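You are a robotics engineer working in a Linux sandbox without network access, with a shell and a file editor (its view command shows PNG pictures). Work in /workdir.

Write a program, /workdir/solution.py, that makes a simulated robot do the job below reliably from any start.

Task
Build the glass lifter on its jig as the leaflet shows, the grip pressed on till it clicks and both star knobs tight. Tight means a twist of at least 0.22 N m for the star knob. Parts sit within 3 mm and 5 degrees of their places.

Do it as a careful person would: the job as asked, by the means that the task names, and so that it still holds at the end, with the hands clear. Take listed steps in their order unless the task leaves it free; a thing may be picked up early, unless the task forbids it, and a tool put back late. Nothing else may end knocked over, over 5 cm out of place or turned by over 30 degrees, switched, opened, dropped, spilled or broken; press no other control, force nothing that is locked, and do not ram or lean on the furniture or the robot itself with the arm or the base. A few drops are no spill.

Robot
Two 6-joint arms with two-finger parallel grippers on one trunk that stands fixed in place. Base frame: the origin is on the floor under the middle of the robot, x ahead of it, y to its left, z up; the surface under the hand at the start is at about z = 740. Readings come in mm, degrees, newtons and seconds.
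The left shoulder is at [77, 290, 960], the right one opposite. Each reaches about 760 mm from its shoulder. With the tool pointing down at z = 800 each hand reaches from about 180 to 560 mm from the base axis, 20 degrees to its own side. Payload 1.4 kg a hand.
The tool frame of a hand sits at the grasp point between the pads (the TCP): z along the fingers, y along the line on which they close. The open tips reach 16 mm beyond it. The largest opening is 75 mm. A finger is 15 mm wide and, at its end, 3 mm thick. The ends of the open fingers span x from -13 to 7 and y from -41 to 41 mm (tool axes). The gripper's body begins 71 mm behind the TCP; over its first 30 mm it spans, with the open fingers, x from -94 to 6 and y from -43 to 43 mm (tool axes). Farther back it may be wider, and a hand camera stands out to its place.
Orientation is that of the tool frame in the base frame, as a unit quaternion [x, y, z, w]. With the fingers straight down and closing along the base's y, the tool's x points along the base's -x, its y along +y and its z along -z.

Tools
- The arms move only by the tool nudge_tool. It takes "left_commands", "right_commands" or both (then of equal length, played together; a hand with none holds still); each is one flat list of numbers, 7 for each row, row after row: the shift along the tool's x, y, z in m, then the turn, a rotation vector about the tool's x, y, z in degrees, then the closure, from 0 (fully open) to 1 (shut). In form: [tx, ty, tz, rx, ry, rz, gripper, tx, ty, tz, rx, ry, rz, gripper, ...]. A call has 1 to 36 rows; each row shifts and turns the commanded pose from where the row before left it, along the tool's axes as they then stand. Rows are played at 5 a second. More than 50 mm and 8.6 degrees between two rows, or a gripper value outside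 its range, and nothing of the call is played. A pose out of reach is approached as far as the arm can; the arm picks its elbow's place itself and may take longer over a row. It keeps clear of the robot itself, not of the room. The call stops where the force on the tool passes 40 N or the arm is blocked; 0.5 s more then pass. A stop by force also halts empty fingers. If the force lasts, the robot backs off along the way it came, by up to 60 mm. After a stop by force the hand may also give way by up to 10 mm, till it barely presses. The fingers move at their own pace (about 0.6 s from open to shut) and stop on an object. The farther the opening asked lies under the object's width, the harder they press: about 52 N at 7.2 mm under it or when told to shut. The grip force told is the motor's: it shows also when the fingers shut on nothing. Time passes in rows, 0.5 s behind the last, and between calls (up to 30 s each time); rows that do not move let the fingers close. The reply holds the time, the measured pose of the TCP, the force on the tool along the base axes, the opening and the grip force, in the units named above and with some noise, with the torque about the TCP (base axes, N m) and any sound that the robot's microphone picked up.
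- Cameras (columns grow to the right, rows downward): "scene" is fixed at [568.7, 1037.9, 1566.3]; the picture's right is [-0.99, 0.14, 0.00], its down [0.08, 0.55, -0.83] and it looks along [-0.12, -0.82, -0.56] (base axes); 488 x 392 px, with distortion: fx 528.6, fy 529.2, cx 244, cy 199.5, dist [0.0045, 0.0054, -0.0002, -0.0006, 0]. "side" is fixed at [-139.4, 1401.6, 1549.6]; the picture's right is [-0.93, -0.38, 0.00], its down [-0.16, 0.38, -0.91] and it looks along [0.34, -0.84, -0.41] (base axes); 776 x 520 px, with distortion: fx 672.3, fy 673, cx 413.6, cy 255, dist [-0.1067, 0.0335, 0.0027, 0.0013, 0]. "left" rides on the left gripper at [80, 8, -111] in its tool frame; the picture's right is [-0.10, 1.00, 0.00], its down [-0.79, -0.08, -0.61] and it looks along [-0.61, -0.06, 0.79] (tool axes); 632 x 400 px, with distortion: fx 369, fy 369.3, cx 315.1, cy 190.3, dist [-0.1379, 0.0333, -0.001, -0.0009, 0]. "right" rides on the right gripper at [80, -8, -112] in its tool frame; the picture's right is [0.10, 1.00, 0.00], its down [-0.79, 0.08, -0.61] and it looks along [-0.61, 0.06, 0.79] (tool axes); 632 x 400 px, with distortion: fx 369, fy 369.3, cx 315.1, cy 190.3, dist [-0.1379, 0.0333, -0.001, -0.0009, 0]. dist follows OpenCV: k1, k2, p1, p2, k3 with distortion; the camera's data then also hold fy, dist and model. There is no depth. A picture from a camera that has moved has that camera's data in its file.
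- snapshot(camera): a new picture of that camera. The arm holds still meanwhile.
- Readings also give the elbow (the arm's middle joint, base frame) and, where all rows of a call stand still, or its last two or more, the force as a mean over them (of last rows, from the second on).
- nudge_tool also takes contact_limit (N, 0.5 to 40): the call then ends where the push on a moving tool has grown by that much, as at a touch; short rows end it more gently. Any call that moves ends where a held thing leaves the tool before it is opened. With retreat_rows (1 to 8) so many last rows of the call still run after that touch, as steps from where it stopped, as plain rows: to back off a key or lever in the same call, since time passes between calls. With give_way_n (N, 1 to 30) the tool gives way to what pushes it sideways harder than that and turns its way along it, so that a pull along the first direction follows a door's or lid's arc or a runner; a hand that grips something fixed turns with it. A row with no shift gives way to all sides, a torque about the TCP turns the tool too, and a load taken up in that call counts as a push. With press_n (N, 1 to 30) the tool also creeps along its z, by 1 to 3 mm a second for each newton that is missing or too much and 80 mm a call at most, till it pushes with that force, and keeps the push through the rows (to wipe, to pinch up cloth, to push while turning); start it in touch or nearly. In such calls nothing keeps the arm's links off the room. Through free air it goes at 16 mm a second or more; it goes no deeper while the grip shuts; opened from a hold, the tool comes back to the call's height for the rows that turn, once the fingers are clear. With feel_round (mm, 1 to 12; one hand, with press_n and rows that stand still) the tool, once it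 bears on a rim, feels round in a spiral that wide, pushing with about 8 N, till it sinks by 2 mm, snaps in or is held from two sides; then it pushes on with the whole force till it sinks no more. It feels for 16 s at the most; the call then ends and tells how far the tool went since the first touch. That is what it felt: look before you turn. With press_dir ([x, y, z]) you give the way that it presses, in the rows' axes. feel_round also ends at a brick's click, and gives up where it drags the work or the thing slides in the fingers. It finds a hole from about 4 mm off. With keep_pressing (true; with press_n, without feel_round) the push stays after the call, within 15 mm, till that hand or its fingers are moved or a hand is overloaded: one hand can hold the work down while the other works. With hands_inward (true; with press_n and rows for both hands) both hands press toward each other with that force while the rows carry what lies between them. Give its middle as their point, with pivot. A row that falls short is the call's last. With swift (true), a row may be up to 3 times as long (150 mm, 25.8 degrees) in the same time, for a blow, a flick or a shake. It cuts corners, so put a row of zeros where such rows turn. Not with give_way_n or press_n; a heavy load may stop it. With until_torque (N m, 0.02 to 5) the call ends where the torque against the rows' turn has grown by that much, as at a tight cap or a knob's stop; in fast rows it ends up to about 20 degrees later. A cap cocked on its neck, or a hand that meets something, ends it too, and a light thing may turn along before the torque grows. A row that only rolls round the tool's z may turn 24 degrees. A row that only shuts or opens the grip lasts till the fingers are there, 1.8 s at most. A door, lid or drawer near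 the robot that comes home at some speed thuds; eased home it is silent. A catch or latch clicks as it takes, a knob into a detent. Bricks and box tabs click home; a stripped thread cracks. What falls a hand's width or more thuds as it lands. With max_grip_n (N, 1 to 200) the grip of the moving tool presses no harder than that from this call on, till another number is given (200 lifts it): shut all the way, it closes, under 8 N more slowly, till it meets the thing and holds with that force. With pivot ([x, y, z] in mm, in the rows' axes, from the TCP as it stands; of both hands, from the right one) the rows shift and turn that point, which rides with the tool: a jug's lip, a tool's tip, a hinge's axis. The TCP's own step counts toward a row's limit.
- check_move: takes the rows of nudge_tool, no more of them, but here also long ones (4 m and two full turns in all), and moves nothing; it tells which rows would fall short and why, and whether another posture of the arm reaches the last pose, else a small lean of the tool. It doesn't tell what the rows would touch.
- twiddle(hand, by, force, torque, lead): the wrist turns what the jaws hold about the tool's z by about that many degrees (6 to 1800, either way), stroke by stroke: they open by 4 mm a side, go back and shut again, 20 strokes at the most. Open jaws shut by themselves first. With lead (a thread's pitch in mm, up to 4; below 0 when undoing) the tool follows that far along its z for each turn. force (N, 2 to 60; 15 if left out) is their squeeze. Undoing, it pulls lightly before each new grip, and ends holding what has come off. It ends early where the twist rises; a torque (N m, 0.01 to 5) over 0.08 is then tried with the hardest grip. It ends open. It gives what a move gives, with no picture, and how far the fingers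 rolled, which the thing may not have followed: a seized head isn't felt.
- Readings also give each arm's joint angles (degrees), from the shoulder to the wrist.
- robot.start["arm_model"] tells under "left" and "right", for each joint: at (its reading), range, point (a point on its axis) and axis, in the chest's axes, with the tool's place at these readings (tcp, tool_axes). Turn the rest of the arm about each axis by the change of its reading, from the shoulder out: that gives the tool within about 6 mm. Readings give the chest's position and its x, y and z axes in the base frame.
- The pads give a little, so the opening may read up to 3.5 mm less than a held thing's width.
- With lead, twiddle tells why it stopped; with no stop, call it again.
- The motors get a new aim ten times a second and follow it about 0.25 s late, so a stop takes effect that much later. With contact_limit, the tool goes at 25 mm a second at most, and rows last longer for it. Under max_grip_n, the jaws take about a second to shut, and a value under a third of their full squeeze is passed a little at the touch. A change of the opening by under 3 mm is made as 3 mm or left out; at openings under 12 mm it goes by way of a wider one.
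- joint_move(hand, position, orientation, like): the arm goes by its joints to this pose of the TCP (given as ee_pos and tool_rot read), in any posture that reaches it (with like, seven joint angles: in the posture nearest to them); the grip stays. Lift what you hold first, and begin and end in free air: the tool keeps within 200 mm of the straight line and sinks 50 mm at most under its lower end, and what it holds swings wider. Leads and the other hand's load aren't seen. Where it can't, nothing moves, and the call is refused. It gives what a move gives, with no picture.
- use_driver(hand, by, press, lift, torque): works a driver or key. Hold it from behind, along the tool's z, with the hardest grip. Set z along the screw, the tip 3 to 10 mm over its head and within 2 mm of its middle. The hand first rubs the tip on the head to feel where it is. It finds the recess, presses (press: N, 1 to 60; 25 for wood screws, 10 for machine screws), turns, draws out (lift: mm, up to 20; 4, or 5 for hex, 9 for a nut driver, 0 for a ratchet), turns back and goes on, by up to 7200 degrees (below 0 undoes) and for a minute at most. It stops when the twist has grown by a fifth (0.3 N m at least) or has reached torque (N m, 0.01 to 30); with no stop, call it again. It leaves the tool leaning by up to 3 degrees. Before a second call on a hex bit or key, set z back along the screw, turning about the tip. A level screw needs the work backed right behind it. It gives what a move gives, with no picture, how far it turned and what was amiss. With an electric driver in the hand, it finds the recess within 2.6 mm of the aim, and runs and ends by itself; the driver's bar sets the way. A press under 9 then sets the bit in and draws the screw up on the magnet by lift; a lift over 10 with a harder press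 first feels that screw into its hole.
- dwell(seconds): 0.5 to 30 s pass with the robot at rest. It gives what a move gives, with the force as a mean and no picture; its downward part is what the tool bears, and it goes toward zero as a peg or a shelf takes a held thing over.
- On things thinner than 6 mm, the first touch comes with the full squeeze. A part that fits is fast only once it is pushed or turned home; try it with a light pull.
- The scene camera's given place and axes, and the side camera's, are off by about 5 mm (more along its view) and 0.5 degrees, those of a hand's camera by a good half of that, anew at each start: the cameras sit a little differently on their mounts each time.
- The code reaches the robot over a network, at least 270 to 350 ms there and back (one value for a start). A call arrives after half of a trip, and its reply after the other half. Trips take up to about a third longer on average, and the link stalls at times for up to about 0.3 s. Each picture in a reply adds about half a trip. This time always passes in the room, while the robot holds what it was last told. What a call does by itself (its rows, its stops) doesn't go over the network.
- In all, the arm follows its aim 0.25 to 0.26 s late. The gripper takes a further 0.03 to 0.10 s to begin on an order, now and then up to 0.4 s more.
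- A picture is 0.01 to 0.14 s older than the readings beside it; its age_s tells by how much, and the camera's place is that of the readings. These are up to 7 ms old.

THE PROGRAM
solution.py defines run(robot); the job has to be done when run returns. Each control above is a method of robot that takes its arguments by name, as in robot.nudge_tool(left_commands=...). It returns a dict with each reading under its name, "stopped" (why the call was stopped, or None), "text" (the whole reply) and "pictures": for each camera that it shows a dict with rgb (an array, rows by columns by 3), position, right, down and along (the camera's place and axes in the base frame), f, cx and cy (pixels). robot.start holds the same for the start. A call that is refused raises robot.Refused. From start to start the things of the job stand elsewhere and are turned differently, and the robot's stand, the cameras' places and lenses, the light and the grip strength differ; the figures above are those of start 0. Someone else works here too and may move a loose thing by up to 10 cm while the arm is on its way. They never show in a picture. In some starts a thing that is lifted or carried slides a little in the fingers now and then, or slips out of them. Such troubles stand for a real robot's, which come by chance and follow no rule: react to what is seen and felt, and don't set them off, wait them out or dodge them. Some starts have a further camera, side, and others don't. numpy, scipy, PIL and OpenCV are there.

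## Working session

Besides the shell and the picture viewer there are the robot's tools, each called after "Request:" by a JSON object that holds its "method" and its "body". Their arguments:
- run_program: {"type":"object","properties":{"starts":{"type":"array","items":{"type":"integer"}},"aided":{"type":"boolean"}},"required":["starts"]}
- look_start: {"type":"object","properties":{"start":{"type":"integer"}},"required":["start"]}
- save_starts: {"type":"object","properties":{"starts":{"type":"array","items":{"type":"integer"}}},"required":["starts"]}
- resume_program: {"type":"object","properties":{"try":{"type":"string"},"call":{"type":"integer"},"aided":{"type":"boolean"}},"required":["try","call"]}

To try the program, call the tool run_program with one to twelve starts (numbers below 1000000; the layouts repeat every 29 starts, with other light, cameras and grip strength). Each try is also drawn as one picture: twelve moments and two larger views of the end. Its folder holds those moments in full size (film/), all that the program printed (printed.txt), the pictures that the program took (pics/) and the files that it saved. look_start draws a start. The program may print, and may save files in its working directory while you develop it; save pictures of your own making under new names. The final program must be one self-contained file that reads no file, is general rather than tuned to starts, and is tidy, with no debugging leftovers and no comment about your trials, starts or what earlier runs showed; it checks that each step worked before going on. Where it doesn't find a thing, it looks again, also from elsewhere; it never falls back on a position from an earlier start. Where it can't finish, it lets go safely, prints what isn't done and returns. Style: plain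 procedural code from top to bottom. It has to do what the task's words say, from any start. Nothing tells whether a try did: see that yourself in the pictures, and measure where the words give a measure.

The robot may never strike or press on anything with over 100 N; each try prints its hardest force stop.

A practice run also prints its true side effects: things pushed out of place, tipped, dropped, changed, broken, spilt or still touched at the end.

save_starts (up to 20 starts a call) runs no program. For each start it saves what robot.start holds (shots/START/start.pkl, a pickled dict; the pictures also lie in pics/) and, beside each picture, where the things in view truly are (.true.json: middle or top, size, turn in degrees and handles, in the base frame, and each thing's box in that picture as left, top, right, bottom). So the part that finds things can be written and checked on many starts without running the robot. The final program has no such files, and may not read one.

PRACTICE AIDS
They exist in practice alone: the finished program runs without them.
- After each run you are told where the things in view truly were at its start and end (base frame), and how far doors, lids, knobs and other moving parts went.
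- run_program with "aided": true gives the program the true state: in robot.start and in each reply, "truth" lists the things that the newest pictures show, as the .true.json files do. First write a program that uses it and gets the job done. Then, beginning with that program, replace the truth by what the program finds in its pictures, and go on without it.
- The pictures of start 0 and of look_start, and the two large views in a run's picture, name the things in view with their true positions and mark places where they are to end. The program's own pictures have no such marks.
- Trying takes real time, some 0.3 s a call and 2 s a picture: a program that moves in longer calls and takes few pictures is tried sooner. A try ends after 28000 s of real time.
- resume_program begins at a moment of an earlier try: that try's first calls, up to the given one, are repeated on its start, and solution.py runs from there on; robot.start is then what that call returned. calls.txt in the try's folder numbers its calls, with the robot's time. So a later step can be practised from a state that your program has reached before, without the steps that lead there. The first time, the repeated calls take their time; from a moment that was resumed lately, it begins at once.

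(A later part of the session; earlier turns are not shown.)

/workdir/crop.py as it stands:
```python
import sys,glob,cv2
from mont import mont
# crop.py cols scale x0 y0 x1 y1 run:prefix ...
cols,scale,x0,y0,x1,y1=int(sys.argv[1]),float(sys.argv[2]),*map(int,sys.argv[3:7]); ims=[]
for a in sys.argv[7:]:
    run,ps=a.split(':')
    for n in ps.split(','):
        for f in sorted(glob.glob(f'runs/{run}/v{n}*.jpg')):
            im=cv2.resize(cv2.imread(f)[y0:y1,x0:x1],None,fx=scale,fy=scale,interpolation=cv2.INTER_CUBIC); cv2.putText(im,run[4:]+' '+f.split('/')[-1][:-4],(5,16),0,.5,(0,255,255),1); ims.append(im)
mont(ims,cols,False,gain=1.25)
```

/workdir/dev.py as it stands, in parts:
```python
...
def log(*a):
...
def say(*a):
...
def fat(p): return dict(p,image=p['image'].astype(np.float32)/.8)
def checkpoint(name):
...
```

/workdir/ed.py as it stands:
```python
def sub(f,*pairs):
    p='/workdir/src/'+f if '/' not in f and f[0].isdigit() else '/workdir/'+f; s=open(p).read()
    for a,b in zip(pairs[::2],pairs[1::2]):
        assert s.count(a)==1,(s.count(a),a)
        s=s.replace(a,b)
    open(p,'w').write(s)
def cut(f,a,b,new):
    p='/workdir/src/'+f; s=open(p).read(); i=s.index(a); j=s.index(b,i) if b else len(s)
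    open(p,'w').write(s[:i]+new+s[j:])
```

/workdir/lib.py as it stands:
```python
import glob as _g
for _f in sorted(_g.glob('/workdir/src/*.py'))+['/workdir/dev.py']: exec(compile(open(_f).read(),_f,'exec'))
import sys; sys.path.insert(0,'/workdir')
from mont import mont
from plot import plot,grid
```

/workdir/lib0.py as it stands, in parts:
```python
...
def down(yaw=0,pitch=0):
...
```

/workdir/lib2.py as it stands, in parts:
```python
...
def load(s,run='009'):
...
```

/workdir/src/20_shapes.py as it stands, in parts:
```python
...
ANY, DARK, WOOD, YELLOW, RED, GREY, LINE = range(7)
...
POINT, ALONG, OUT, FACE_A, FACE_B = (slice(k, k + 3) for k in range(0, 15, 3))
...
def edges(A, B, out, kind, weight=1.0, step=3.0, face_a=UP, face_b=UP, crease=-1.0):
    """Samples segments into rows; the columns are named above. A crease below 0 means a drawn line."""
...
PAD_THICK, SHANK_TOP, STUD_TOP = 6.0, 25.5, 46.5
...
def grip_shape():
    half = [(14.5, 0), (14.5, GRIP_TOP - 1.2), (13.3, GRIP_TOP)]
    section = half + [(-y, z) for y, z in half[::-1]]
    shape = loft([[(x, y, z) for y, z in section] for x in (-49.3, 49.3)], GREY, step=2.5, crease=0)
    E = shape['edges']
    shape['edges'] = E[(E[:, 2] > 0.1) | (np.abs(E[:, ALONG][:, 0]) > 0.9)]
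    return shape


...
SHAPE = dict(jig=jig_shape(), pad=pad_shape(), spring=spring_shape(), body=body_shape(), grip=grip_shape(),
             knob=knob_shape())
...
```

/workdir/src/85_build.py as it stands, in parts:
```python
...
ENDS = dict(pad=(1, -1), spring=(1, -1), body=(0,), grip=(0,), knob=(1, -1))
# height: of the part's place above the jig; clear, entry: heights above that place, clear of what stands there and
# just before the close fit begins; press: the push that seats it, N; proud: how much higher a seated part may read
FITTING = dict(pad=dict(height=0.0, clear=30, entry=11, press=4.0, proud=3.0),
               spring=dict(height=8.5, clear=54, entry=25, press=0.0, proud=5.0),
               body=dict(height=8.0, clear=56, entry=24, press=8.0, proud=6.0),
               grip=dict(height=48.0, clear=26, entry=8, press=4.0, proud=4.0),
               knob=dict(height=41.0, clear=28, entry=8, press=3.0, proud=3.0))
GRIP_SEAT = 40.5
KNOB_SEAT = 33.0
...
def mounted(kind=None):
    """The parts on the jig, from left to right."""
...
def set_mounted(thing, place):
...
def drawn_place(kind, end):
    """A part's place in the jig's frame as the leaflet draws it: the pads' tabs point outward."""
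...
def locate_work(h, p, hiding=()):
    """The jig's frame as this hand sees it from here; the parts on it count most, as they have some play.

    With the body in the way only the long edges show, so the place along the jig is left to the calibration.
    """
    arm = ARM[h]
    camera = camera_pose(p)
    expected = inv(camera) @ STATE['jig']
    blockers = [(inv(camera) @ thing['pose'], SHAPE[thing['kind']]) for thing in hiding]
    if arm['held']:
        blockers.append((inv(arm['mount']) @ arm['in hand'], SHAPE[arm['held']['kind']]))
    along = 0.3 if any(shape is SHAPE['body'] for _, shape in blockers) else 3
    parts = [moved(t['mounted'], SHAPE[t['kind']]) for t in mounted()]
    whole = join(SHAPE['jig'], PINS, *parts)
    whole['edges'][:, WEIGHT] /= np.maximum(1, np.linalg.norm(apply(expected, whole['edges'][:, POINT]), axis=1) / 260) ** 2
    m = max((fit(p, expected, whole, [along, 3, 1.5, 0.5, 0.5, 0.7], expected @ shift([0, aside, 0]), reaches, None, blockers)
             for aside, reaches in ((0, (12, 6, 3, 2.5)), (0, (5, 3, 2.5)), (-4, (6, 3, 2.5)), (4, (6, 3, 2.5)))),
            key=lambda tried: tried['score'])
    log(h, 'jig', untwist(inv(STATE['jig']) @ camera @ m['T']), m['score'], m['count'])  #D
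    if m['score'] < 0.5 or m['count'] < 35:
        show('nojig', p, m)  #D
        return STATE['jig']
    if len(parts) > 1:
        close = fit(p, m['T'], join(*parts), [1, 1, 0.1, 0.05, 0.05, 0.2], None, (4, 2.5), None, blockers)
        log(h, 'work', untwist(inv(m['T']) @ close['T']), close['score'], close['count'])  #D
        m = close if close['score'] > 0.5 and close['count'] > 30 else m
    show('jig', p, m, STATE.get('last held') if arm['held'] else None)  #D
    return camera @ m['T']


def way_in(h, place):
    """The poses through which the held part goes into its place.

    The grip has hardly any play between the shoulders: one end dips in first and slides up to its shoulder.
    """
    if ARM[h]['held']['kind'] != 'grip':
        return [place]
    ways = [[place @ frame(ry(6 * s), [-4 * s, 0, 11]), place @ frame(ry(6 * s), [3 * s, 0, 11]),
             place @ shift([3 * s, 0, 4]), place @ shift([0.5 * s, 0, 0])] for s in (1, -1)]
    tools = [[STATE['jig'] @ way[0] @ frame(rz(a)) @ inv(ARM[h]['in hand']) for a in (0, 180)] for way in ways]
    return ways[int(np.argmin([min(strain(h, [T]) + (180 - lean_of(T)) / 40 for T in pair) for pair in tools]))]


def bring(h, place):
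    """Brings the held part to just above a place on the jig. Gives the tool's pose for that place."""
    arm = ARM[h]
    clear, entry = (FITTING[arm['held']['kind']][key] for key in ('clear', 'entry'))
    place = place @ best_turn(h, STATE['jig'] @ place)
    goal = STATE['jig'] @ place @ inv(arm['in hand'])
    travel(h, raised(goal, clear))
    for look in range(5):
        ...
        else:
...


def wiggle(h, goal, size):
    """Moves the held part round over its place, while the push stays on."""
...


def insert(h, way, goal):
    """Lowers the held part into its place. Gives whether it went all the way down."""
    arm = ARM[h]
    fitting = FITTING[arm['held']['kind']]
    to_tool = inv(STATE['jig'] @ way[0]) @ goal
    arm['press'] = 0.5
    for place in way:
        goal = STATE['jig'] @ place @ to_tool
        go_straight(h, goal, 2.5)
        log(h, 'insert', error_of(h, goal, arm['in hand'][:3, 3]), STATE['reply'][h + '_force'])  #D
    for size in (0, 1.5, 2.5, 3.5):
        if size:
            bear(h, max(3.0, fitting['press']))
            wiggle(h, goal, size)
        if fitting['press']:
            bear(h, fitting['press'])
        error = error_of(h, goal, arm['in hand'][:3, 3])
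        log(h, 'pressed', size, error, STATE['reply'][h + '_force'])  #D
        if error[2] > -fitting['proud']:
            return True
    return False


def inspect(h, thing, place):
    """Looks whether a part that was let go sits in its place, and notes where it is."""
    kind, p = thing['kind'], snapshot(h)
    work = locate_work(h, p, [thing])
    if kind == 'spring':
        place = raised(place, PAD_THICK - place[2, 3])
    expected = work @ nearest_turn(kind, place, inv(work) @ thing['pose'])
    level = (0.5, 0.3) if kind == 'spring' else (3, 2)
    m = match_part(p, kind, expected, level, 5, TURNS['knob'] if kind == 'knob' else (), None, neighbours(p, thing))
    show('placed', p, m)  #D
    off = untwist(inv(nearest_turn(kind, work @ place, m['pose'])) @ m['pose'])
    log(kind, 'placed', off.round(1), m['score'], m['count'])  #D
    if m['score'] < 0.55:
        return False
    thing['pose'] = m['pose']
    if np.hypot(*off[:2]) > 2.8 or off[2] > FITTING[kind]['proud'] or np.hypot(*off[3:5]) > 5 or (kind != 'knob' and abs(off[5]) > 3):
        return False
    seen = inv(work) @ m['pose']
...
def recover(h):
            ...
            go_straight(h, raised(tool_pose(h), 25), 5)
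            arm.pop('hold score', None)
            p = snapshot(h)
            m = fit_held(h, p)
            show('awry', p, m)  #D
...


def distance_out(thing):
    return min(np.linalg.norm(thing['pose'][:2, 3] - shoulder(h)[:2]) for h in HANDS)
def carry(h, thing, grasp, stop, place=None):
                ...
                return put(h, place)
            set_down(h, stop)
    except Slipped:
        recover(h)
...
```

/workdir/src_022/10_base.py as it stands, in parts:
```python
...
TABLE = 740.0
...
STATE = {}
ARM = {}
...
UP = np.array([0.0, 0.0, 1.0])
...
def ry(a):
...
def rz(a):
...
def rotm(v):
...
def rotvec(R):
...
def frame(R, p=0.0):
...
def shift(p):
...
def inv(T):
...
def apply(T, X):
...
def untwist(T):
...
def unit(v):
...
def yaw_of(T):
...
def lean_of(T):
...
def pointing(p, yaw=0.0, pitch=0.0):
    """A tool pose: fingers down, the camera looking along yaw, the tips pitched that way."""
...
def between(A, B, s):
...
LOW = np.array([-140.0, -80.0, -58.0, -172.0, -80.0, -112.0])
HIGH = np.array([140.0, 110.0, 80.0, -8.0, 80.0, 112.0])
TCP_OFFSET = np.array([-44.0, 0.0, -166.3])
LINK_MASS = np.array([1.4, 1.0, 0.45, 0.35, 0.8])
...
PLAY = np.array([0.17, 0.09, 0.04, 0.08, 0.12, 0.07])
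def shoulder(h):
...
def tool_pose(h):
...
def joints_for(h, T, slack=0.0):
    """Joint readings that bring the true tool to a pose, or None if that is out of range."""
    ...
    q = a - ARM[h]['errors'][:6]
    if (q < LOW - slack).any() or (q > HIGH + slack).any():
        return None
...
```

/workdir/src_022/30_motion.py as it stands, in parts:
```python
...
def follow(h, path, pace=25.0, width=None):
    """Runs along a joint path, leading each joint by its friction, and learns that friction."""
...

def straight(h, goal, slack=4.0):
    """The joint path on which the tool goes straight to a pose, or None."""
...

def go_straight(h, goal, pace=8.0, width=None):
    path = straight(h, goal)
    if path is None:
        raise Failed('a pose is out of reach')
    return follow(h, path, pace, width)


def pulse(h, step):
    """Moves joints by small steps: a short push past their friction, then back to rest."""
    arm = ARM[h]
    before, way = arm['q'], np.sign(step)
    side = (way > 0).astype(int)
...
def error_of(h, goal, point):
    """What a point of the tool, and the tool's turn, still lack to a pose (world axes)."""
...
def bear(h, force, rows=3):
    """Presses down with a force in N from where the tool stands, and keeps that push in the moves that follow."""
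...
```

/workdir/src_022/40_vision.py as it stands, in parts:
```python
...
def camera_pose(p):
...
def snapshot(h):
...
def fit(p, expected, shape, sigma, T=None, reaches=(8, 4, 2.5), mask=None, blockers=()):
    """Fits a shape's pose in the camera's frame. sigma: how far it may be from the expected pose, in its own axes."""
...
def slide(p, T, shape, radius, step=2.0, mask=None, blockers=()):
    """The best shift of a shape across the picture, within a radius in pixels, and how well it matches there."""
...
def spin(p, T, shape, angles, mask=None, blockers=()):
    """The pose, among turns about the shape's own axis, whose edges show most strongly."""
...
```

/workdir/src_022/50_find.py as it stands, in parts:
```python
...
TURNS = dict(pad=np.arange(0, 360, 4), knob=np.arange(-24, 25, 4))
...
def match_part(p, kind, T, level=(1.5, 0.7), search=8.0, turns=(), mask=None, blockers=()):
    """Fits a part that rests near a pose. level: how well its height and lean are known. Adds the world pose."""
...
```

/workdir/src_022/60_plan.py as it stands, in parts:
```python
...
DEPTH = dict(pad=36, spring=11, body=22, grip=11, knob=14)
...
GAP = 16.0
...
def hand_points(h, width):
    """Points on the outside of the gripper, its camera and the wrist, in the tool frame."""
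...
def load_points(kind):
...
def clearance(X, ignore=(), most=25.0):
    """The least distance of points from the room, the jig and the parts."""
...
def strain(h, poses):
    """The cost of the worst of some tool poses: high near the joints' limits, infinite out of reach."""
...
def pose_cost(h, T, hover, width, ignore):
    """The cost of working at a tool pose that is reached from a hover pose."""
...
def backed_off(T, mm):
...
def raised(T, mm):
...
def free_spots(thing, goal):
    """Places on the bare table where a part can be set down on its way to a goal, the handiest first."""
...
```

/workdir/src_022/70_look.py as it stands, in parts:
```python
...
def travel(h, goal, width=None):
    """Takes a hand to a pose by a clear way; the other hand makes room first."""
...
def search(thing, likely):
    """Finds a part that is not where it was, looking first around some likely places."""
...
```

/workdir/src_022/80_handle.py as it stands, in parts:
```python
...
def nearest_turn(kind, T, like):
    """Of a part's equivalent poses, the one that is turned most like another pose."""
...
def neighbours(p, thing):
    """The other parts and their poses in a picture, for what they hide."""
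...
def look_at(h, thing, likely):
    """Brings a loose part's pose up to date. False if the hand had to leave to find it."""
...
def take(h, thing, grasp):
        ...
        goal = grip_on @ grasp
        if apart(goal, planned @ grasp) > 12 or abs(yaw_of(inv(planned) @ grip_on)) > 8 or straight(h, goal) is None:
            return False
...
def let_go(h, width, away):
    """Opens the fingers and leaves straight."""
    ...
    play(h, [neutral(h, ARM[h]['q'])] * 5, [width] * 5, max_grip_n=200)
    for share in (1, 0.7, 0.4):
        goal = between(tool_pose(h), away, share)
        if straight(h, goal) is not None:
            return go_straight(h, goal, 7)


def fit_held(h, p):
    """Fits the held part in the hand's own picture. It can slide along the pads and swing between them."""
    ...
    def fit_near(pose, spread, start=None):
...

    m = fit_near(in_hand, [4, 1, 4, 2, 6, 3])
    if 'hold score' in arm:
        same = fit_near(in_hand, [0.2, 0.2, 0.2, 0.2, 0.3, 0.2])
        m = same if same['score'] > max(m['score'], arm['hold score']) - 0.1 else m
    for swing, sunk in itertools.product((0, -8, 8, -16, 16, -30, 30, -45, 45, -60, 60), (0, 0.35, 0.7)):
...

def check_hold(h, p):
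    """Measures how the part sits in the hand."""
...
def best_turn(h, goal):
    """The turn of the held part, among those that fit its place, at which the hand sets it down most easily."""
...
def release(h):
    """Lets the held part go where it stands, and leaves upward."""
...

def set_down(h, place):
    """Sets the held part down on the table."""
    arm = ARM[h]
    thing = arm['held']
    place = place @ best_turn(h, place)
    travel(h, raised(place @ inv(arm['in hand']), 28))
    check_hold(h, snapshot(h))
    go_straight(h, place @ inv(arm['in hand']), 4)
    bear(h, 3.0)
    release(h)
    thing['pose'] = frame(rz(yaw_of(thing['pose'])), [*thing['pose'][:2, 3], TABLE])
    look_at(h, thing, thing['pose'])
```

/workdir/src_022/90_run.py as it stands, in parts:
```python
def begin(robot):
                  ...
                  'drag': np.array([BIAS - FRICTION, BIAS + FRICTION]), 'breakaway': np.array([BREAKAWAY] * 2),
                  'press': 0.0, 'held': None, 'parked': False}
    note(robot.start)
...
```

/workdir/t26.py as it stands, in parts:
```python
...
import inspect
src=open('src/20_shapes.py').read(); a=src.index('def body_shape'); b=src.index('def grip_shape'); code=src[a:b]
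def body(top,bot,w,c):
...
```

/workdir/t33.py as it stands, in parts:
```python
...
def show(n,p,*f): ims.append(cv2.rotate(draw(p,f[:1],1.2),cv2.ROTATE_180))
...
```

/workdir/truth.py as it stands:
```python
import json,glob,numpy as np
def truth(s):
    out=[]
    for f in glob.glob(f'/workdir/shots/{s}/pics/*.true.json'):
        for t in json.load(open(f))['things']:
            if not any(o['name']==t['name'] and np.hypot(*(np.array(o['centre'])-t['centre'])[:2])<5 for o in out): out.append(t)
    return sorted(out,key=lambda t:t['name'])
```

View /workdir/tmp/m.png

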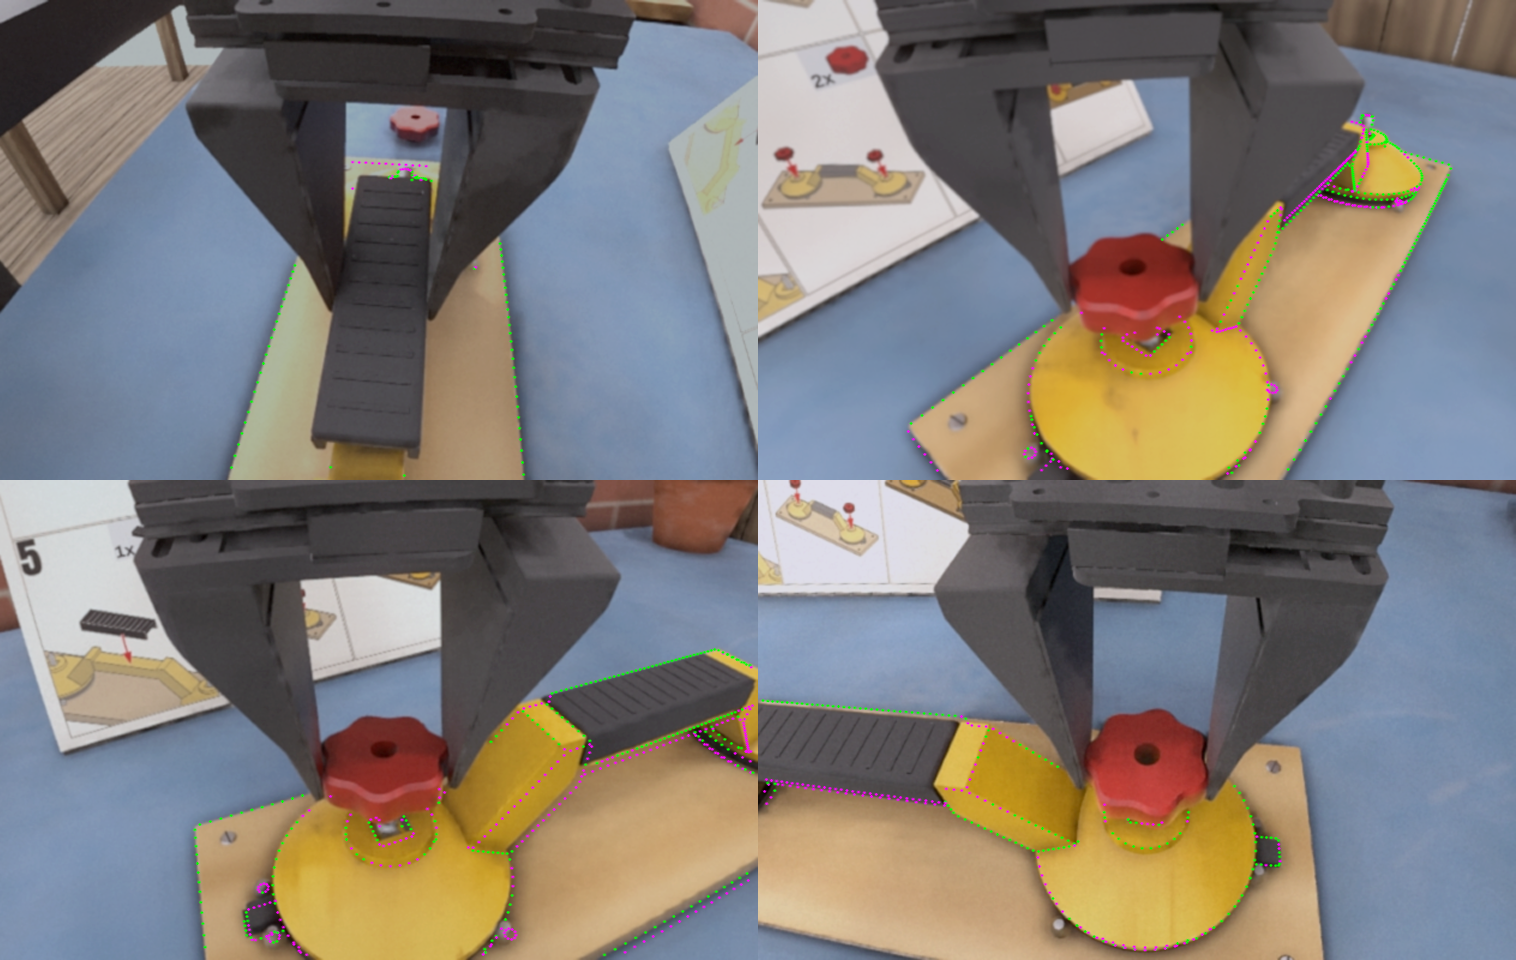

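```bash
cd /workdir && python - <<'EOF'
import sys; sys.path.insert(0,'/workdir')
from ed import *
sub('10_base.py',"    if (q < LOW - slack).any() or (q > HIGH + slack).any():","    if (q < LOW - slack * LEEWAY).any() or (q > HIGH + slack).any():",
"TCP_OFFSET =","LEEWAY = np.array([1.0, 1.0, 2.2, 1.0, 1.0, 1.0])\nTCP_OFFSET =")
cut('30_motion.py','def straight','def pulse','''def go_straight(h, goal, pace=8.0, width=None):
    """Moves the tool straight toward a pose, as far as the arm reaches."""
    start, path = tool_pose(h), [ARM[h]['q']]
    for s in np.linspace(0, 1, 2 + int(np.abs(untwist(inv(start) @ goal)).max() / 6)):
        q = joints_for(h, between(start, goal, s), 5)
        path += [] if q is None else [q]
    lead = PLAY * np.clip((path[-1] - path[-2:][0]) / 0.05, -1, 1)
    return follow(h, [q + lead for q in path[2:] or path[-1:]], pace, width)


''')
sub('80_handle.py',"or straight(h, goal) is None:","or joints_for(h, goal, 3) is None:",
'''    for share in (1, 0.7, 0.4):
        goal = between(tool_pose(h), away, share)
        if straight(h, goal) is not None:
            return go_straight(h, goal, 7)
''','''    go_straight(h, away, 7)
''')
cut('80_handle.py',"    m = fit_near(in_hand, [4, 1, 4, 2, 6, 3])","def check_hold",'''    spread = [3, 1, 4, 1, 1.5, 1] if kind == 'spring' else [4, 1, 4, 2, 6, 3]
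    m, before = fit_near(in_hand, spread), arm.get('hold score')
    if before:
        same = fit_near(in_hand, [0.2, 0.2, 0.2, 0.2, 0.3, 0.2])
        m = same if same['score'] > max(m['score'], before) - 0.14 else m
    enough, margin = min(0.72, (before or 0.85) - 0.2), 0.1
    for swing, sunk in itertools.product((0, -8, 8, -16, 16, -30, 30, -45, 45, -60, 60), (0, 0.35, 0.7)):
        if m['score'] > (enough if abs(swing) < 20 else 0.55):
            break
        pose = frame(ry(swing), [0, 0, 10]) @ shift([0, 0, -10]) @ in_hand @ shift([0, 0, -sunk * DEPTH[kind]])
        start = slide(p, to_camera @ pose, shape, 36, 3)[0]
        if kind == 'knob':
            start = spin(p, start, shape, TURNS[kind])
        tried = fit_near(pose, spread, start)
        if tried['score'] > m['score'] + margin:
            m, margin = tried, 0.0
    return m


''')
sub('85_build.py',
"""# just before the close fit begins; press: the push that seats it, N; proud: how much higher a seated part may read
FITTING = dict(pad=dict(height=0.0, clear=30, entry=11, press=4.0, proud=3.0),
               spring=dict(height=8.5, clear=54, entry=25, press=0.0, proud=5.0),
               body=dict(height=8.0, clear=56, entry=24, press=8.0, proud=6.0),
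               grip=dict(height=48.0, clear=26, entry=8, press=4.0, proud=4.0),
               knob=dict(height=41.0, clear=28, entry=8, press=3.0, proud=3.0))
""","""# just before the close fit begins; press: the push that seats it, N; proud: how much higher a seated part may read;
# play: how far off its middle a seated part can be; feel: the steps, along and across, of a search for its place
FITTING = dict(pad=dict(height=0.0, clear=26, entry=7, press=4.0, proud=3.0, play=1.2, feel=(1.2, 1.5)),
               spring=dict(height=8.5, clear=54, entry=25, press=0.0, proud=5.0, play=1.5, feel=(1.5, 1.5)),
               body=dict(height=8.0, clear=56, entry=24, press=8.0, proud=6.0, play=1.2, feel=(3.2, 1.2)),
               grip=dict(height=48.0, clear=26, entry=8, press=4.0, proud=4.0, play=0.0, feel=(2.5, 1.2)),
               knob=dict(height=41.0, clear=28, entry=8, press=3.0, proud=3.0, play=0.7, feel=(1.3, 1.3)))
FEELING = (0, 0), (0, 0), (1, 0), (-1, 0), (0, 1), (0, -1), (2, 0), (-2, 0)
""",
"""    With the body in the way only the long edges show, so the place along the jig is left to the calibration.
""","""    Past the body or the grip in the hand little but the long edges shows: then earlier looks tell the place along them.
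""",
"    expected = inv(camera) @ STATE['jig']\n","    expected = inv(camera) @ STATE['jig'] @ shift([arm['along'], 0, 0])\n",
"    along = 0.3 if any(shape is SHAPE['body'] for _, shape in blockers) else 3\n","    along = dict(body=0.3, grip=0.8).get(arm['held'] and arm['held']['kind'], 3)\n",
"    if m['score'] < 0.5 or m['count'] < 35:","    if m['score'] < 0.45 or m['count'] < 35:",
"        return STATE['jig']\n    if len(parts) > 1:","        return camera @ expected\n    arm['along'] += 0.25 * np.clip((inv(expected) @ m['T'])[0, 3], -3, 3)\n    if len(parts) > 1:")
cut('85_build.py','def way_in','def bring','''def way_in(h, place):
    """The poses through which the held part goes into its place.

    A pad dips its inner side between two pins first. The grip has hardly any play between the shoulders: one end dips
    in first and slides up to its shoulder.
    """
    kind = ARM[h]['held']['kind']
    if kind == 'pad':
        return [place @ frame(ry(-5), [4.5, 0, 5.5]), place @ frame(ry(-5), [-1.5, 0, 5]), place @ shift([-0.7, 0, 0])]
    if kind != 'grip':
        return [place]
    ways = [[place @ frame(ry(6 * s), [-4 * s, 0, 11]), place @ frame(ry(6 * s), [3 * s, 0, 11]),
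             place @ shift([3 * s, 0, 4]), place @ shift([0.5 * s, 0, 0])] for s in (1, -1)]
    tools = [[STATE['jig'] @ way[0] @ frame(rz(a)) @ inv(ARM[h]['in hand']) for a in (0, 180)] for way in ways]
    return ways[int(np.argmin([min(strain(h, [T]) + (180 - lean_of(T)) / 40 for T in pair) for pair in tools]))]


''')
cut('85_build.py','def wiggle','def distance_out','''def insert(h, way, goal):
    """Lowers the held part into its place. Gives whether it went all the way down."""
    arm = ARM[h]
    fitting = FITTING[arm['held']['kind']]
    to_tool = inv(STATE['jig'] @ way[0]) @ goal
    arm['press'] = 0.5
    for place in way:
        goal = STATE['jig'] @ place @ to_tool
        go_straight(h, goal, 2.0)
        log(h, 'insert', error_of(h, goal, arm['in hand'][:3, 3]), STATE['reply'][h + '_force'])  #D
    if fitting['press']:
        bear(h, fitting['press'])
    log(h, 'pressed', error_of(h, goal, arm['in hand'][:3, 3]), STATE['reply'][h + '_force'])  #D
    return error_of(h, goal, arm['in hand'][:3, 3])[2] > -fitting['proud']


def overlook(h):
    """A picture of the whole jig, taken across it."""
    options = [(backed_off(STATE['jig'] @ pointing([0, 0, 30], turn - 90, pitch), 125), abs(turn) / 20 + pitch / 30)
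               for turn in (0, 15, -15, 30, -30) for pitch in (0, 10, 20, 30)]
    travel(h, min(options, key=lambda option: pose_cost(h, option[0], option[0], 0, ()) + option[1])[0], 0.0)
    return snapshot(h)


def inspect(h, p, thing, place):
    """Looks whether a part sits in its place, and notes where it is. Near its place, a part lies low and level only if
    it has gone in."""
    kind = thing['kind']
    fitting, work = FITTING[kind], locate_work(h, p, [thing])
    if kind == 'spring':
        place = frame(place[:3, :3], [*place[:2, 3], PAD_THICK])
    expected = work @ nearest_turn(kind, place, inv(work) @ thing['pose'])
    level = (0.5, 0.3) if kind == 'spring' else (3, 2)
    m = match_part(p, kind, expected, level, 5, TURNS['knob'] if kind == 'knob' else (), None, neighbours(p, thing))
    show('placed', p, m)  #D
    off = untwist(inv(nearest_turn(kind, work @ place, m['pose'])) @ m['pose'])
    log(kind, 'placed', off.round(1), m['score'], m['count'])  #D
    if m['score'] < (0.42 if kind == 'spring' else 0.5):
        return False
    thing['pose'] = m['pose']
    if np.hypot(*off[:2]) > 4.5 or off[2] > fitting['proud'] or np.hypot(*off[3:5]) > (6 if kind == 'knob' else 3.5) \\
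            or (kind != 'knob' and abs(off[5]) > 4):
        return False
    seen = inv(work) @ m['pose']
    aside = np.clip(seen[:2, 3] - place[:2, 3], -fitting['play'], fitting['play'])
    turn = nearest_turn(kind, place, seen) if kind in ('spring', 'grip') else seen
    set_mounted(thing, frame(rz(yaw_of(turn)), [*place[:2, 3] + aside, (seen if kind in ('body', 'knob') else place)[2, 3]]))
    if kind == 'body':
        middle = nearest_turn(kind, thing['mounted'], np.eye(4)) @ shift([0, 0, -thing['mounted'][2, 3]])
        for pad, spring, end in zip(mounted('pad'), mounted('spring'), ENDS['pad']):
            set_mounted(pad, middle @ drawn_place('pad', end))
            set_mounted(spring, raised(pad['mounted'], PAD_THICK))
    return True


def put(h, place):
    """Fits the held part into its place and checks it. Gives whether it sits there."""
    arm = ARM[h]
    thing = arm['held']
    fitting, way = FITTING[thing['kind']], way_in(h, place)
    for step in FEELING:
        shifted = [shift([*np.multiply(step, fitting['feel']), 0]) @ T for T in way]
        goal = bring(h, shifted[0])
        if insert(h, shifted, goal):
            release(h)
            return inspect(h, overlook(h) if thing['kind'] in ('body', 'grip') else snapshot(h), thing, place)
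        arm['press'] = 0.0
        go_straight(h, raised(goal, fitting['clear']), 5)
    lay_aside(h)
    return False


def lay_aside(h):
    """Sets the held part down on a free place on the table, as level as the hand can hold it."""
    arm = ARM[h]
    thing = arm['held']
    now = thing['pose'] = tool_pose(h) @ arm['in hand']
    level = rotm(unit(np.cross(now[:3, 2], UP)) * lean_of(now))
    points = np.vstack([load_points(thing['kind']), apply(inv(arm['in hand']), hand_points(h, arm['width'])) - UP])
    options = []
    for spot, turn, share in itertools.product(free_spots(thing, now) + [now[:2, 3]], (0, 45, -45, 90, -90), (1, 0.6, 0)):
        R = rz(turn) @ rotm(share * rotvec(level)) @ now[:3, :3]
        place = frame(R, [*spot, TABLE - (points @ R[2]).min()])
        T = place @ inv(arm['in hand'])
        cost = min(pose_cost(h, raised(T, 3), raised(T, 55), arm['width'] + GAP, [thing]), 30 + strain(h, [T]))
        options.append((cost + lean_of(place) / 4 + 10 * (clearance(apply(raised(place, 3), points), [thing]) < 1), place))
    set_down(h, min(options, key=lambda option: option[0])[1])


def recover(h):
    """Deals with a part that has slipped: sets it down if it still hangs in the fingers, and finds it again."""
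    arm = ARM[h]
    thing, trail = arm['held'], arm['trail']
    say('slipped', thing['kind'], arm['width'], trail[-1], tool_pose(h)[:3, 3])  #D
    checkpoint('slip%d' % len(STATE['robot'].calls))  #D
    show('slip', snapshot(h))  #D
    while arm['held']:
        likely = np.linspace(trail[-1], tool_pose(h)[:3, 3], 8)
        arm.update({'hold width': arm['width'], 'press': 0.0, 'hold score': None})
        try:
            if arm['width'] < 2.5:
                let_go(h, 0.0, raised(tool_pose(h), 40))
                search(thing, likely)
                say('found', thing['pose'][:3, 3], lean_of(thing['pose']))  #D
            else:
                go_straight(h, raised(tool_pose(h), 25), 5)
                p = snapshot(h)
                m = fit_held(h, p)
                show('awry', p, m)  #D
                say('awry', untwist(arm['mount'] @ m['T'] @ inv(arm['first in hand'])), m['score'])  #D
                arm['in hand'] = arm['mount'] @ m['T'] if m['score'] > 0.5 else arm['in hand']
                lay_aside(h)
        except Slipped:
            continue


''')
cut('80_handle.py','def set_down',None,'''def set_down(h, place):
    """Sets the held part down on the table and looks how it lies."""
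    arm = ARM[h]
    thing = arm['held']
    travel(h, raised(place @ inv(arm['in hand']), 28))
    go_straight(h, place @ inv(arm['in hand']), 4)
    bear(h, 3.0)
    release(h)
    thing['pose'] = frame(rz(yaw_of(thing['pose'])), [*thing['pose'][:2, 3], TABLE])
    look_at(h, thing, thing['pose'])


''')
sub('85_build.py',"            set_down(h, stop)\n","            set_down(h, stop @ best_turn(h, stop))\n")
sub('80_handle.py',"    arm.pop('hold score', None)\n    arm.update({'held': thing, 'in hand': in_hand, 'first in hand': in_hand, 'hold width': width,\n","    arm.update({'held': thing, 'in hand': in_hand, 'first in hand': in_hand, 'hold width': width, 'hold score': None,\n",
"arm.get('hold score')","arm['hold score']")
sub('90_run.py',"'press': 0.0, 'held': None,","'press': 0.0, 'along': 0.0, 'held': None,")
EOF
grep -n "straight(" src/*.py | grep -v go_straight
cat > t34.py <<'EOF'
exec(open('lib2.py').read())
import glob,time,sys
for d in sorted(glob.glob('runs/02[12]_start*')):
    K=pickle.load(open(d+'/kept.pkl','rb')); state=None
    for k in K:
        if k['name']!='held': continue
        h=k['p']['hand']; a=k['arm']; kind=a['held']['kind']
        if not a.get('hold score'):
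            if state: print(*state['txt'])
            state=dict(pose=a['in hand'],score=None,first=a['in hand'],txt=[d[-2:],k['call'],kind])
        ARM[h]=dict(a); ARM[h]['in hand']=state['pose']; ARM[h]['hold score']=state['score']
        m=fit_held(h,fat(k['p'])); new=a['mount']@m['T']
        dd=untwist(shift([0,0,-10])@new@inv(state['pose'])@shift([0,0,10]))
        if np.abs(dd/[1.5,1,1.5,2,2.5,4]).max()>1 or m['score']<.65: state['txt']+=['|',k['call'],dd.round(1),round(m['score'],2)]
        state.update(pose=new,score=m['score'])
    print(*state['txt'])
EOF
python t34.py | grep '|' | sed 's/  */ /g; s/\[ /[/g'
```

```text
t1 234 grip | 234 [-3.9 0.2 1.2 -0.7 0.8 0. ] 0.93
t1 250 grip | 250 [-1.1 -0.3 -1.7 -0.2 -2.7 0.5] 0.89
t1 415 knob | 415 [-2.5 -0. 1.1 -0. -0.5 -0.4] 0.92
12 40 pad | 40 [-11. -0.1 -2.3 0.2 14.4 0.4] 0.26
12 43 pad | 43 [23.4 -0.4 11.8 -0.1 60.5 0.7] 0.34
29 123 pad | 123 [-1. -0.2 3.9 0.1 -1.1 0. ] 0.94
29 147 spring | 149 [1.8 -0.1 1. 0. -0.5 -0. ] 0.79 | 152 [1.6 -0. 1. 0.2 0.6 -0.1] 0.79
29 343 body | 348 [0.9 -0. 2.6 0.3 1.2 -0.3] 0.96
29 399 body | 399 [1.6 0.1 5.4 0.4 1.7 0.5] 0.97
31 142 spring | 142 [1.8 0.3 1. 0. -0.3 -0. ] 0.74
31 180 spring | 180 [-1.2 -0.4 3.8 0. -7.9 0. ] 0.71
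31 209 spring | 209 [-0.7 -1. 4. 0. -0.3 0. ] 0.75
32 234 knob | 234 [-1.8 -0.2 1.4 0.1 -0.6 0.2] 0.96
33 194 grip | 196 [-1.2 0.2 1.9 -0.9 1.7 -0.3] 0.85
33 220 grip | 222 [-2.7 0.4 1.8 0.8 1.7 -0.8] 0.92
33 248 grip | 248 [-3.6 0.1 2.5 0.6 2. -0.4] 0.82
33 279 grip | 279 [-1.7 -0. 2.5 1. 0.4 0. ] 0.77
33 301 grip | 301 [-3.3 0.1 3.9 0.8 2.2 0.1] 0.88
33 336 grip | 336 [-0.7 -0.2 2.9 0.9 -3.3 0.2] 0.73 | 350 [-0.8 0.1 -2.5 0.5 3.3 0. ] 0.88
33 378 grip | 378 [-0.6 -0.1 3.7 1. -3.1 0.3] 0.75
33 405 grip | 405 [-1.1 -0.1 2. 0.6 1. 0.2] 0.84
33 434 grip | 434 [-0.7 -0. 1.8 -0.1 0.8 0.2] 0.83 | 439 [-3.6 0.1 1.1 -0.9 1. -0.1] 0.94
33 467 grip | 467 [-1.7 -0.1 1.9 0.2 0.6 -0. ] 0.84
33 497 grip | 497 [-2.9 0.2 2.6 0.3 2.6 0.4] 0.91
33 525 grip | 525 [-1.9 -0.1 1.5 0.1 1.7 0.5] 0.93 | 527 [-2.8 0.6 1.9 0.6 1.8 -1.1] 0.97
34 190 grip | 192 [0.6 -0.1 -2.5 -0. -1.5 0. ] 0.93 | 195 [-0.8 0.1 1.8 0.2 2.8 -0.2] 0.98 | 200 [-2. 0.1 0.7 0.6 1.2 -0.2] 0.87
34 289 knob | 289 [-0.5 0.1 2.1 -0.3 -0.3 0.3] 0.9
35 38 pad | 38 [-1.9 0.4 0.1 0.1 -0.2 0.3] 0.97
35 235 grip | 235 [-3. 0.3 2.3 0.1 1. -0.4] 0.98
35 322 knob | 322 [-1.9 -0.1 1. -0. -0.4 -0. ] 0.97
36 85 pad | 85 [-2.1 0.1 0.3 -0.1 -0.1 -0.2] 0.93 | 88 [0.7 0. 2.2 0.5 -2. 0.7] 0.71
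36 111 pad | 111 [-1. 0.2 1.7 0. -0.6 -0.3] 0.97
36 149 pad | 149 [-0.2 0.1 6.8 -0.3 -2.2 -0.5] 0.85
37 176 grip | 176 [1.4 0.1 1.6 0.3 0.5 -0.2] 0.96 | 179 [-2.2 -0.2 -1.6 0.9 -1. 0.2] 0.92 | 182 [1.9 0.1 0.6 1.5 1.7 -0.3] 0.96
37 241 knob | 241 [-2.1 0.1 2. 0.1 -1.2 0.1] 0.92
39 275 grip | 275 [1.9 -0.1 2.9 0.1 -1.2 0.6] 0.94 | 290 [2.3 0.3 -2.6 -0.5 1.7 -0.1] 0.86
40 121 spring | 121 [-1.9 1.3 0.7 0.1 -0.1 -0.1] 0.73 | 123 [0.2 -0.2 0.1 0. 0.1 -0. ] 0.64
40 128 spring | 128 [-2. -0.1 -1.4 -0.1 -8.9 0.1] 0.65
40 264 knob | 264 [-1.5 -0.2 1.7 -0. 0. 0.5] 0.94
42 180 grip | 180 [-2.7 0.2 1.4 -0.6 1.2 -0.2] 1.0
42 219 knob | 219 [-3.7 0.2 -0.2 -0.6 -1.1 -0.2] 0.97
43 175 grip | 178 [-2.9 -0.6 0.5 1.1 -1. 2. ] 0.77 | 181 [0.2 0.2 2.3 -0.1 0.7 -0.7] 0.67 | 188 [0. 0. 0. -0. 0.1 -0. ] 0.65 | 195 [0. 0. 0. -0. 0.1 -0. ] 0.64
43 228 knob | 228 [-0.4 0.1 2.4 0.1 -0.5 0.1] 0.89
43 261 knob | 261 [1. -0.1 1.5 -0.4 0.5 -0.2] 0.94
```

```bash
cd /workdir && python crop.py 6 0.85 330 150 620 600 022_start35:229_look,231_look,235_held 022_start42:180_held 022_start37:172_look,171_look,176_held,179_held,182_held 022_start43:175_held,178_held,181_held 022_start33:248_held,244_look,243_look
```

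```text
(no output)
```

View /workdir/tmp/m.png

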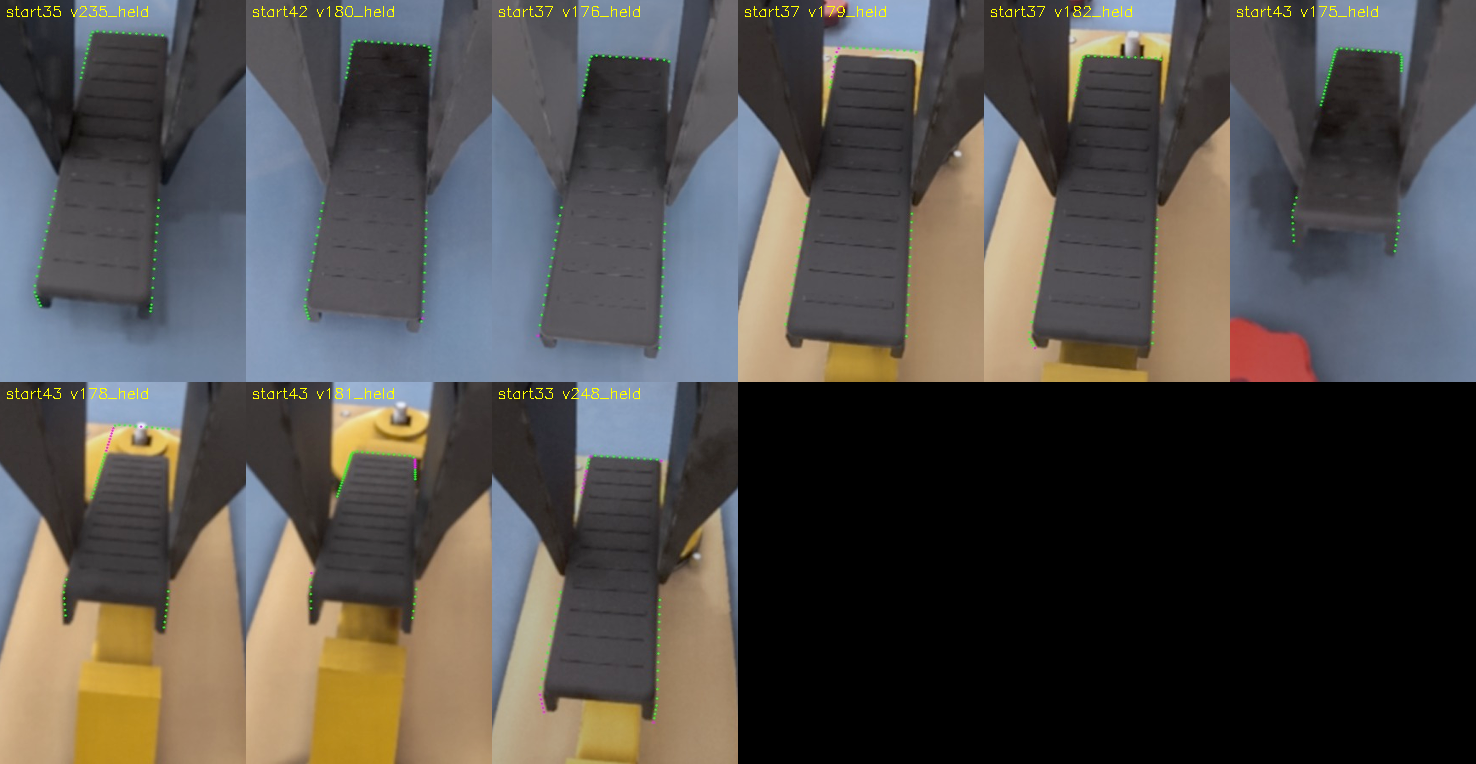

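```bash
cd /workdir && cat > t35.py <<'EOF'
exec(open('lib2.py').read())
import glob
rows=[]
for d in sorted(glob.glob('runs/02[12]_start*')):
    K=pickle.load(open(d+'/kept.pkl','rb'))
    for k in K:
        if k['name']=='look_grip' and k['T'][0] is not None:
            p=fat(k['p']); T=k['T'][0]; eye=inv(T)[:3,3]
            if np.linalg.norm(eye)>260 or abs(eye[0])<55: continue
            s=np.sign(eye[0])
            e=dict(edges=edges([s*49.3,-9,8],[s*49.3,9,8],[s,0,-1],GREY,1,2),corners=[],planes=[])
            m=fit(p,T,e,[.001,.001,6,.001,.001,.001],None,(9,5,3))
            if m['count']>5: rows.append((np.degrees(np.arctan2(abs(eye[0])-49.3,eye[2])),abs(eye[1]),8+(inv(T)@m['T'])[2,3]))
print(np.array(sorted(rows)).round(1).tolist())
EOF
python t35.py
```

```text
[[9.6, 4.7, 15.7], [10.1, 9.0, 14.4], [10.2, 36.5, 8.7], [10.6, 3.2, 18.0], [10.8, 7.5, 17.7], [10.9, 12.0, 16.6], [11.4, 7.6, 15.6], [11.4, 18.7, 14.9], [12.0, 5.3, 16.5], [12.1, 7.9, 16.4], [13.0, 2.9, 15.3], [17.1, 6.8, 18.8], [17.4, 6.4, 8.8], [17.6, 7.1, 18.7], [17.9, 7.7, 16.2], [18.3, 7.1, 17.0], [18.6, 5.7, 8.4], [18.6, 8.4, 8.0], [19.2, 7.0, 15.7], [19.3, 6.4, 12.9], [19.4, 6.3, 16.2], [19.4, 5.9, 14.5], [19.5, 32.2, 8.7], [20.1, 6.2, 15.7], [20.5, 7.8, 15.7], [20.7, 6.1, 14.6], [21.0, 6.4, 9.8], [21.0, 7.2, 15.0], [22.8, 7.6, 7.4], [27.6, 11.4, 11.1], [30.7, 5.9, 8.2], [35.7, 5.8, 7.2], [37.7, 19.4, 8.9], [48.9, 49.1, 8.4], [56.0, 22.3, 8.2]]
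```

```bash
cd /workdir && python - <<'EOF'
import sys; sys.path.insert(0,'/workdir')
from ed import *
sub('20_shapes.py',"""    shape['edges'] = E[(E[:, 2] > 0.1) | (np.abs(E[:, ALONG][:, 0]) > 0.9)]
""","""    mouths = [edges([x, -10, 8.4], [x, 10, 8.4], [x, 0, -50], GREY, 1.0, 1.5, [x, 0, 0], [x, 0, 0]) for x in (-49.3, 49.3)]
    shape['edges'] = np.vstack([E[(E[:, 2] > 0.1) | (np.abs(E[:, ALONG][:, 0]) > 0.9)], *mouths])
""")
EOF
cat > t35.py <<'EOF'
exec(open('lib2.py').read())
import glob
for d in sorted(glob.glob('runs/02[12]_start*')):
    K=pickle.load(open(d+'/kept.pkl','rb')); last=None; txt=[]
    for k in K:
        h=k['p']['hand']; ARM[h]=dict(k['arm']); STATE.update(things=k['things'],jig=k['jig'])
        if k['name']=='look_grip' and k['T'][0] is not None:
            p=fat(k['p']); old=camera_pose(p)@k['T'][0]
            m=match_part(p,'grip',frame(rz(yaw_of(old)),[*old[:2,3],TABLE]),(2,.8),9); corr=inv(old)@m['pose']; last=(corr,m['score'])
        if k['name']=='held' and k['arm']['held']['kind']=='grip':
            if not k['arm'].get('hold score'):
                if txt: print(*txt)
                pose=k['arm']['in hand']@last[0]; score=None; txt=[d[-2:],k['call'],'look',untwist(last[0])[[0,2]].round(1),round(last[1],2)]
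            ARM[h]['in hand']=pose; ARM[h]['hold score']=score
            m=fit_held(h,fat(k['p'])); new=ARM[h]['mount']@m['T']; score=m['score']
            txt+=['|',untwist(inv(pose)@new)[[0,2,4]].round(1),round(score,2)]; pose=new
    if txt: print(*txt)
EOF
python t35.py | sed 's/  */ /g; s/\[ /[/g' | cut -c1-170
```

```text
t1 234 look [-1.7 -0.8] 0.98 | [-2. -0.3 0.4] 0.93
t1 237 look [-1.7 -0.8] 0.98 | [1.6 0.5 1.4] 0.96
t1 240 look [-1.7 -0.8] 0.98 | [2.4 0.8 1.8] 0.9
t1 250 look [-1.7 -0.8] 0.98 | [1.4 3. 5. ] 0.93
t1 261 look [-1.7 -0.8] 0.98 | [2.3 0.6 0.8] 0.73
t1 269 look [-1.7 -0.8] 0.98 | [2.2 1. 1.6] 0.91
32 168 look [0.9 -0.1] 0.97 | [0.7 0.1 -0.1] 1.0 | [0. -0.1 0.3] 0.94 | [0. 0. 0.2] 0.91 | [0. 0.1 0.1] 0.97
33 194 look [0.5 -0.1] 0.99 | [1.2 -0.5 -0.3] 1.0 | [-1.2 -0.9 1.1] 0.91 | [0. 0. -0.1] 0.94 | [0.1 0.1 -0.3] 0.91
33 220 look [15.6 -64.9] 0.51 | [-82.8 20.8 63.1] 0.75 | [67.6 45.6 -56.4] 0.39 | [-0.3 -0.1 0.2] 0.38 | [-0.2 -0.1 0.1] 0.37
33 248 look [9.6 -62.8] 0.47 | [27.1 0.9 -15.6] 0.47 | [-0. -0. 0.] 0.42 | [0.1 0. -0. ] 0.39 | [-0. 0. 0.] 0.42
33 279 look [10. -63.2] 0.47 | [25.7 -0.3 -14.4] 0.51 | [-0.2 0. 0.1] 0.49 | [-0.1 0. 0. ] 0.5
33 301 look [13. -63.1] 0.43 | [22.7 -0.9 -11.6] 0.49 | [-0.3 -0. 0.1] 0.51 | [-0.4 -0.1 0.2] 0.39 | [0.1 0.1 -0.1] 0.41 | [-0. 0.1 -0.1] 0.48
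33 336 look [11. -62.5] 0.48 | [25.7 3.8 -13.9] 0.47 | [-0.1 -0. 0. ] 0.47 | [-0. 0. -0.] 0.47 | [-0.1 0. -0. ] 0.47 | [-0. 0. -0.] 0.47 | [0. 0. -0.1] 0.49
33 378 look [10.5 -62.6] 0.42 | [26.5 3.7 -13.4] 0.49 | [-0.1 0. 0. ] 0.46 | [0. 0. -0.] 0.46 | [-0.1 0. -0. ] 0.46
33 405 look [9.2 -62.8] 0.26 | [-57. 29.3 59.4] 0.7 | [-0.4 0.6 0.6] 0.78 | [0.6 -0.7 -0.9] 0.63 | [-1.8 1.1 1.9] 0.68
33 434 look [12.4 -63.6] 0.53 | [-4.2 1. -0.1] 0.41 | [-0. -0. 0.] 0.32 | [0. 0. -0.] 0.36 | [0.2 0. -0.1] 0.44 | [-0.1 -0. 0.1] 0.34
33 467 look [10.3 -62.8] 0.38 | [-57.5 31.1 60.7] 0.72 | [-0.2 0.3 0.2] 0.79 | [0.6 -0.5 -0.7] 0.76 | [-0.8 0.9 0.9] 0.74 | [0.5 -0.5 -0.5] 0.85
33 497 look [13.1 -64.2] 0.43 | [-64.4 19.8 53.9] 0.5 | [0. 0. -0.] 0.43 | [-0.5 -0.2 0.4] 0.41 | [0.1 -0. 0. ] 0.3
33 525 look [4.3 -63.4] 0.46 | [-2.5 -0.5 1.6] 0.38 | [-0. -0. 0.] 0.35 | [-0.1 -0. 0. ] 0.35 | [-0. 0. -0.] 0.34
34 190 look [1.7 -0.9] 1.0 | [-0. -0.3 0.2] 1.0 | [-0.2 2.6 -1.2] 0.95 | [-0.5 -1.3 2.1] 0.98 | [0.1 0. -0. ] 0.87
35 235 look [1.6 -0.9] 0.97 | [1.5 -1.4 0.2] 0.99 | [-0. -0. -0.] 0.97 | [-0. -0. -0.] 0.99 | [-0. -0. -0.1] 0.97
37 176 look [-1.6 -0.7] 0.99 | [1.5 -1.6 -0.2] 0.98 | [-0.3 2.4 2.4] 0.92 | [0.7 -1.3 -2.7] 0.93 | [0. -0. -0.] 0.84
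39 242 look [0.2 -0.1] 1.0 | [0.2 -0.3 -0. ] 1.0 | [0. 0.1 0. ] 0.93 | [0.1 0.1 0.1] 0.92 | [0. 0.1 -0.1] 0.9
39 275 look [-9.2 -63.2] 0.38 | [74.1 27.7 -63. ] 0.69 | [-0.1 0. 0.1] 0.67 | [0.3 -0.1 -0.2] 0.6 | [-1. 0.3 0.7] 0.71 | [-0.7 -0.3 0.2] 0.81 | [-0. 0. 0.] 0.71
40 204 look [0.6 -0.2] 0.9 | [0.5 -0.5 -0.3] 1.0 | [-0.2 1.3 -0.9] 0.78 | [-1. -0.3 1.3] 0.97
42 180 look [-1.5 -0.7] 0.99 | [-0.6 -0.5 0.2] 0.97 | [0.1 0.1 0.1] 0.93 | [-0.1 0.1 -0.1] 1.0 | [0.2 0.1 0.2] 0.96
43 175 look [0.3 -0.2] 0.98 | [-1. -1. -0.] 1.0 | [-3.2 0.8 0.6] 0.83 | [-0.2 -1.9 -1.3] 0.7 | [0. -0.1 -0.1] 0.73 | [0. -0.1 -0.1] 0.7 | [0. -0.1 -0.1] 0.72
```

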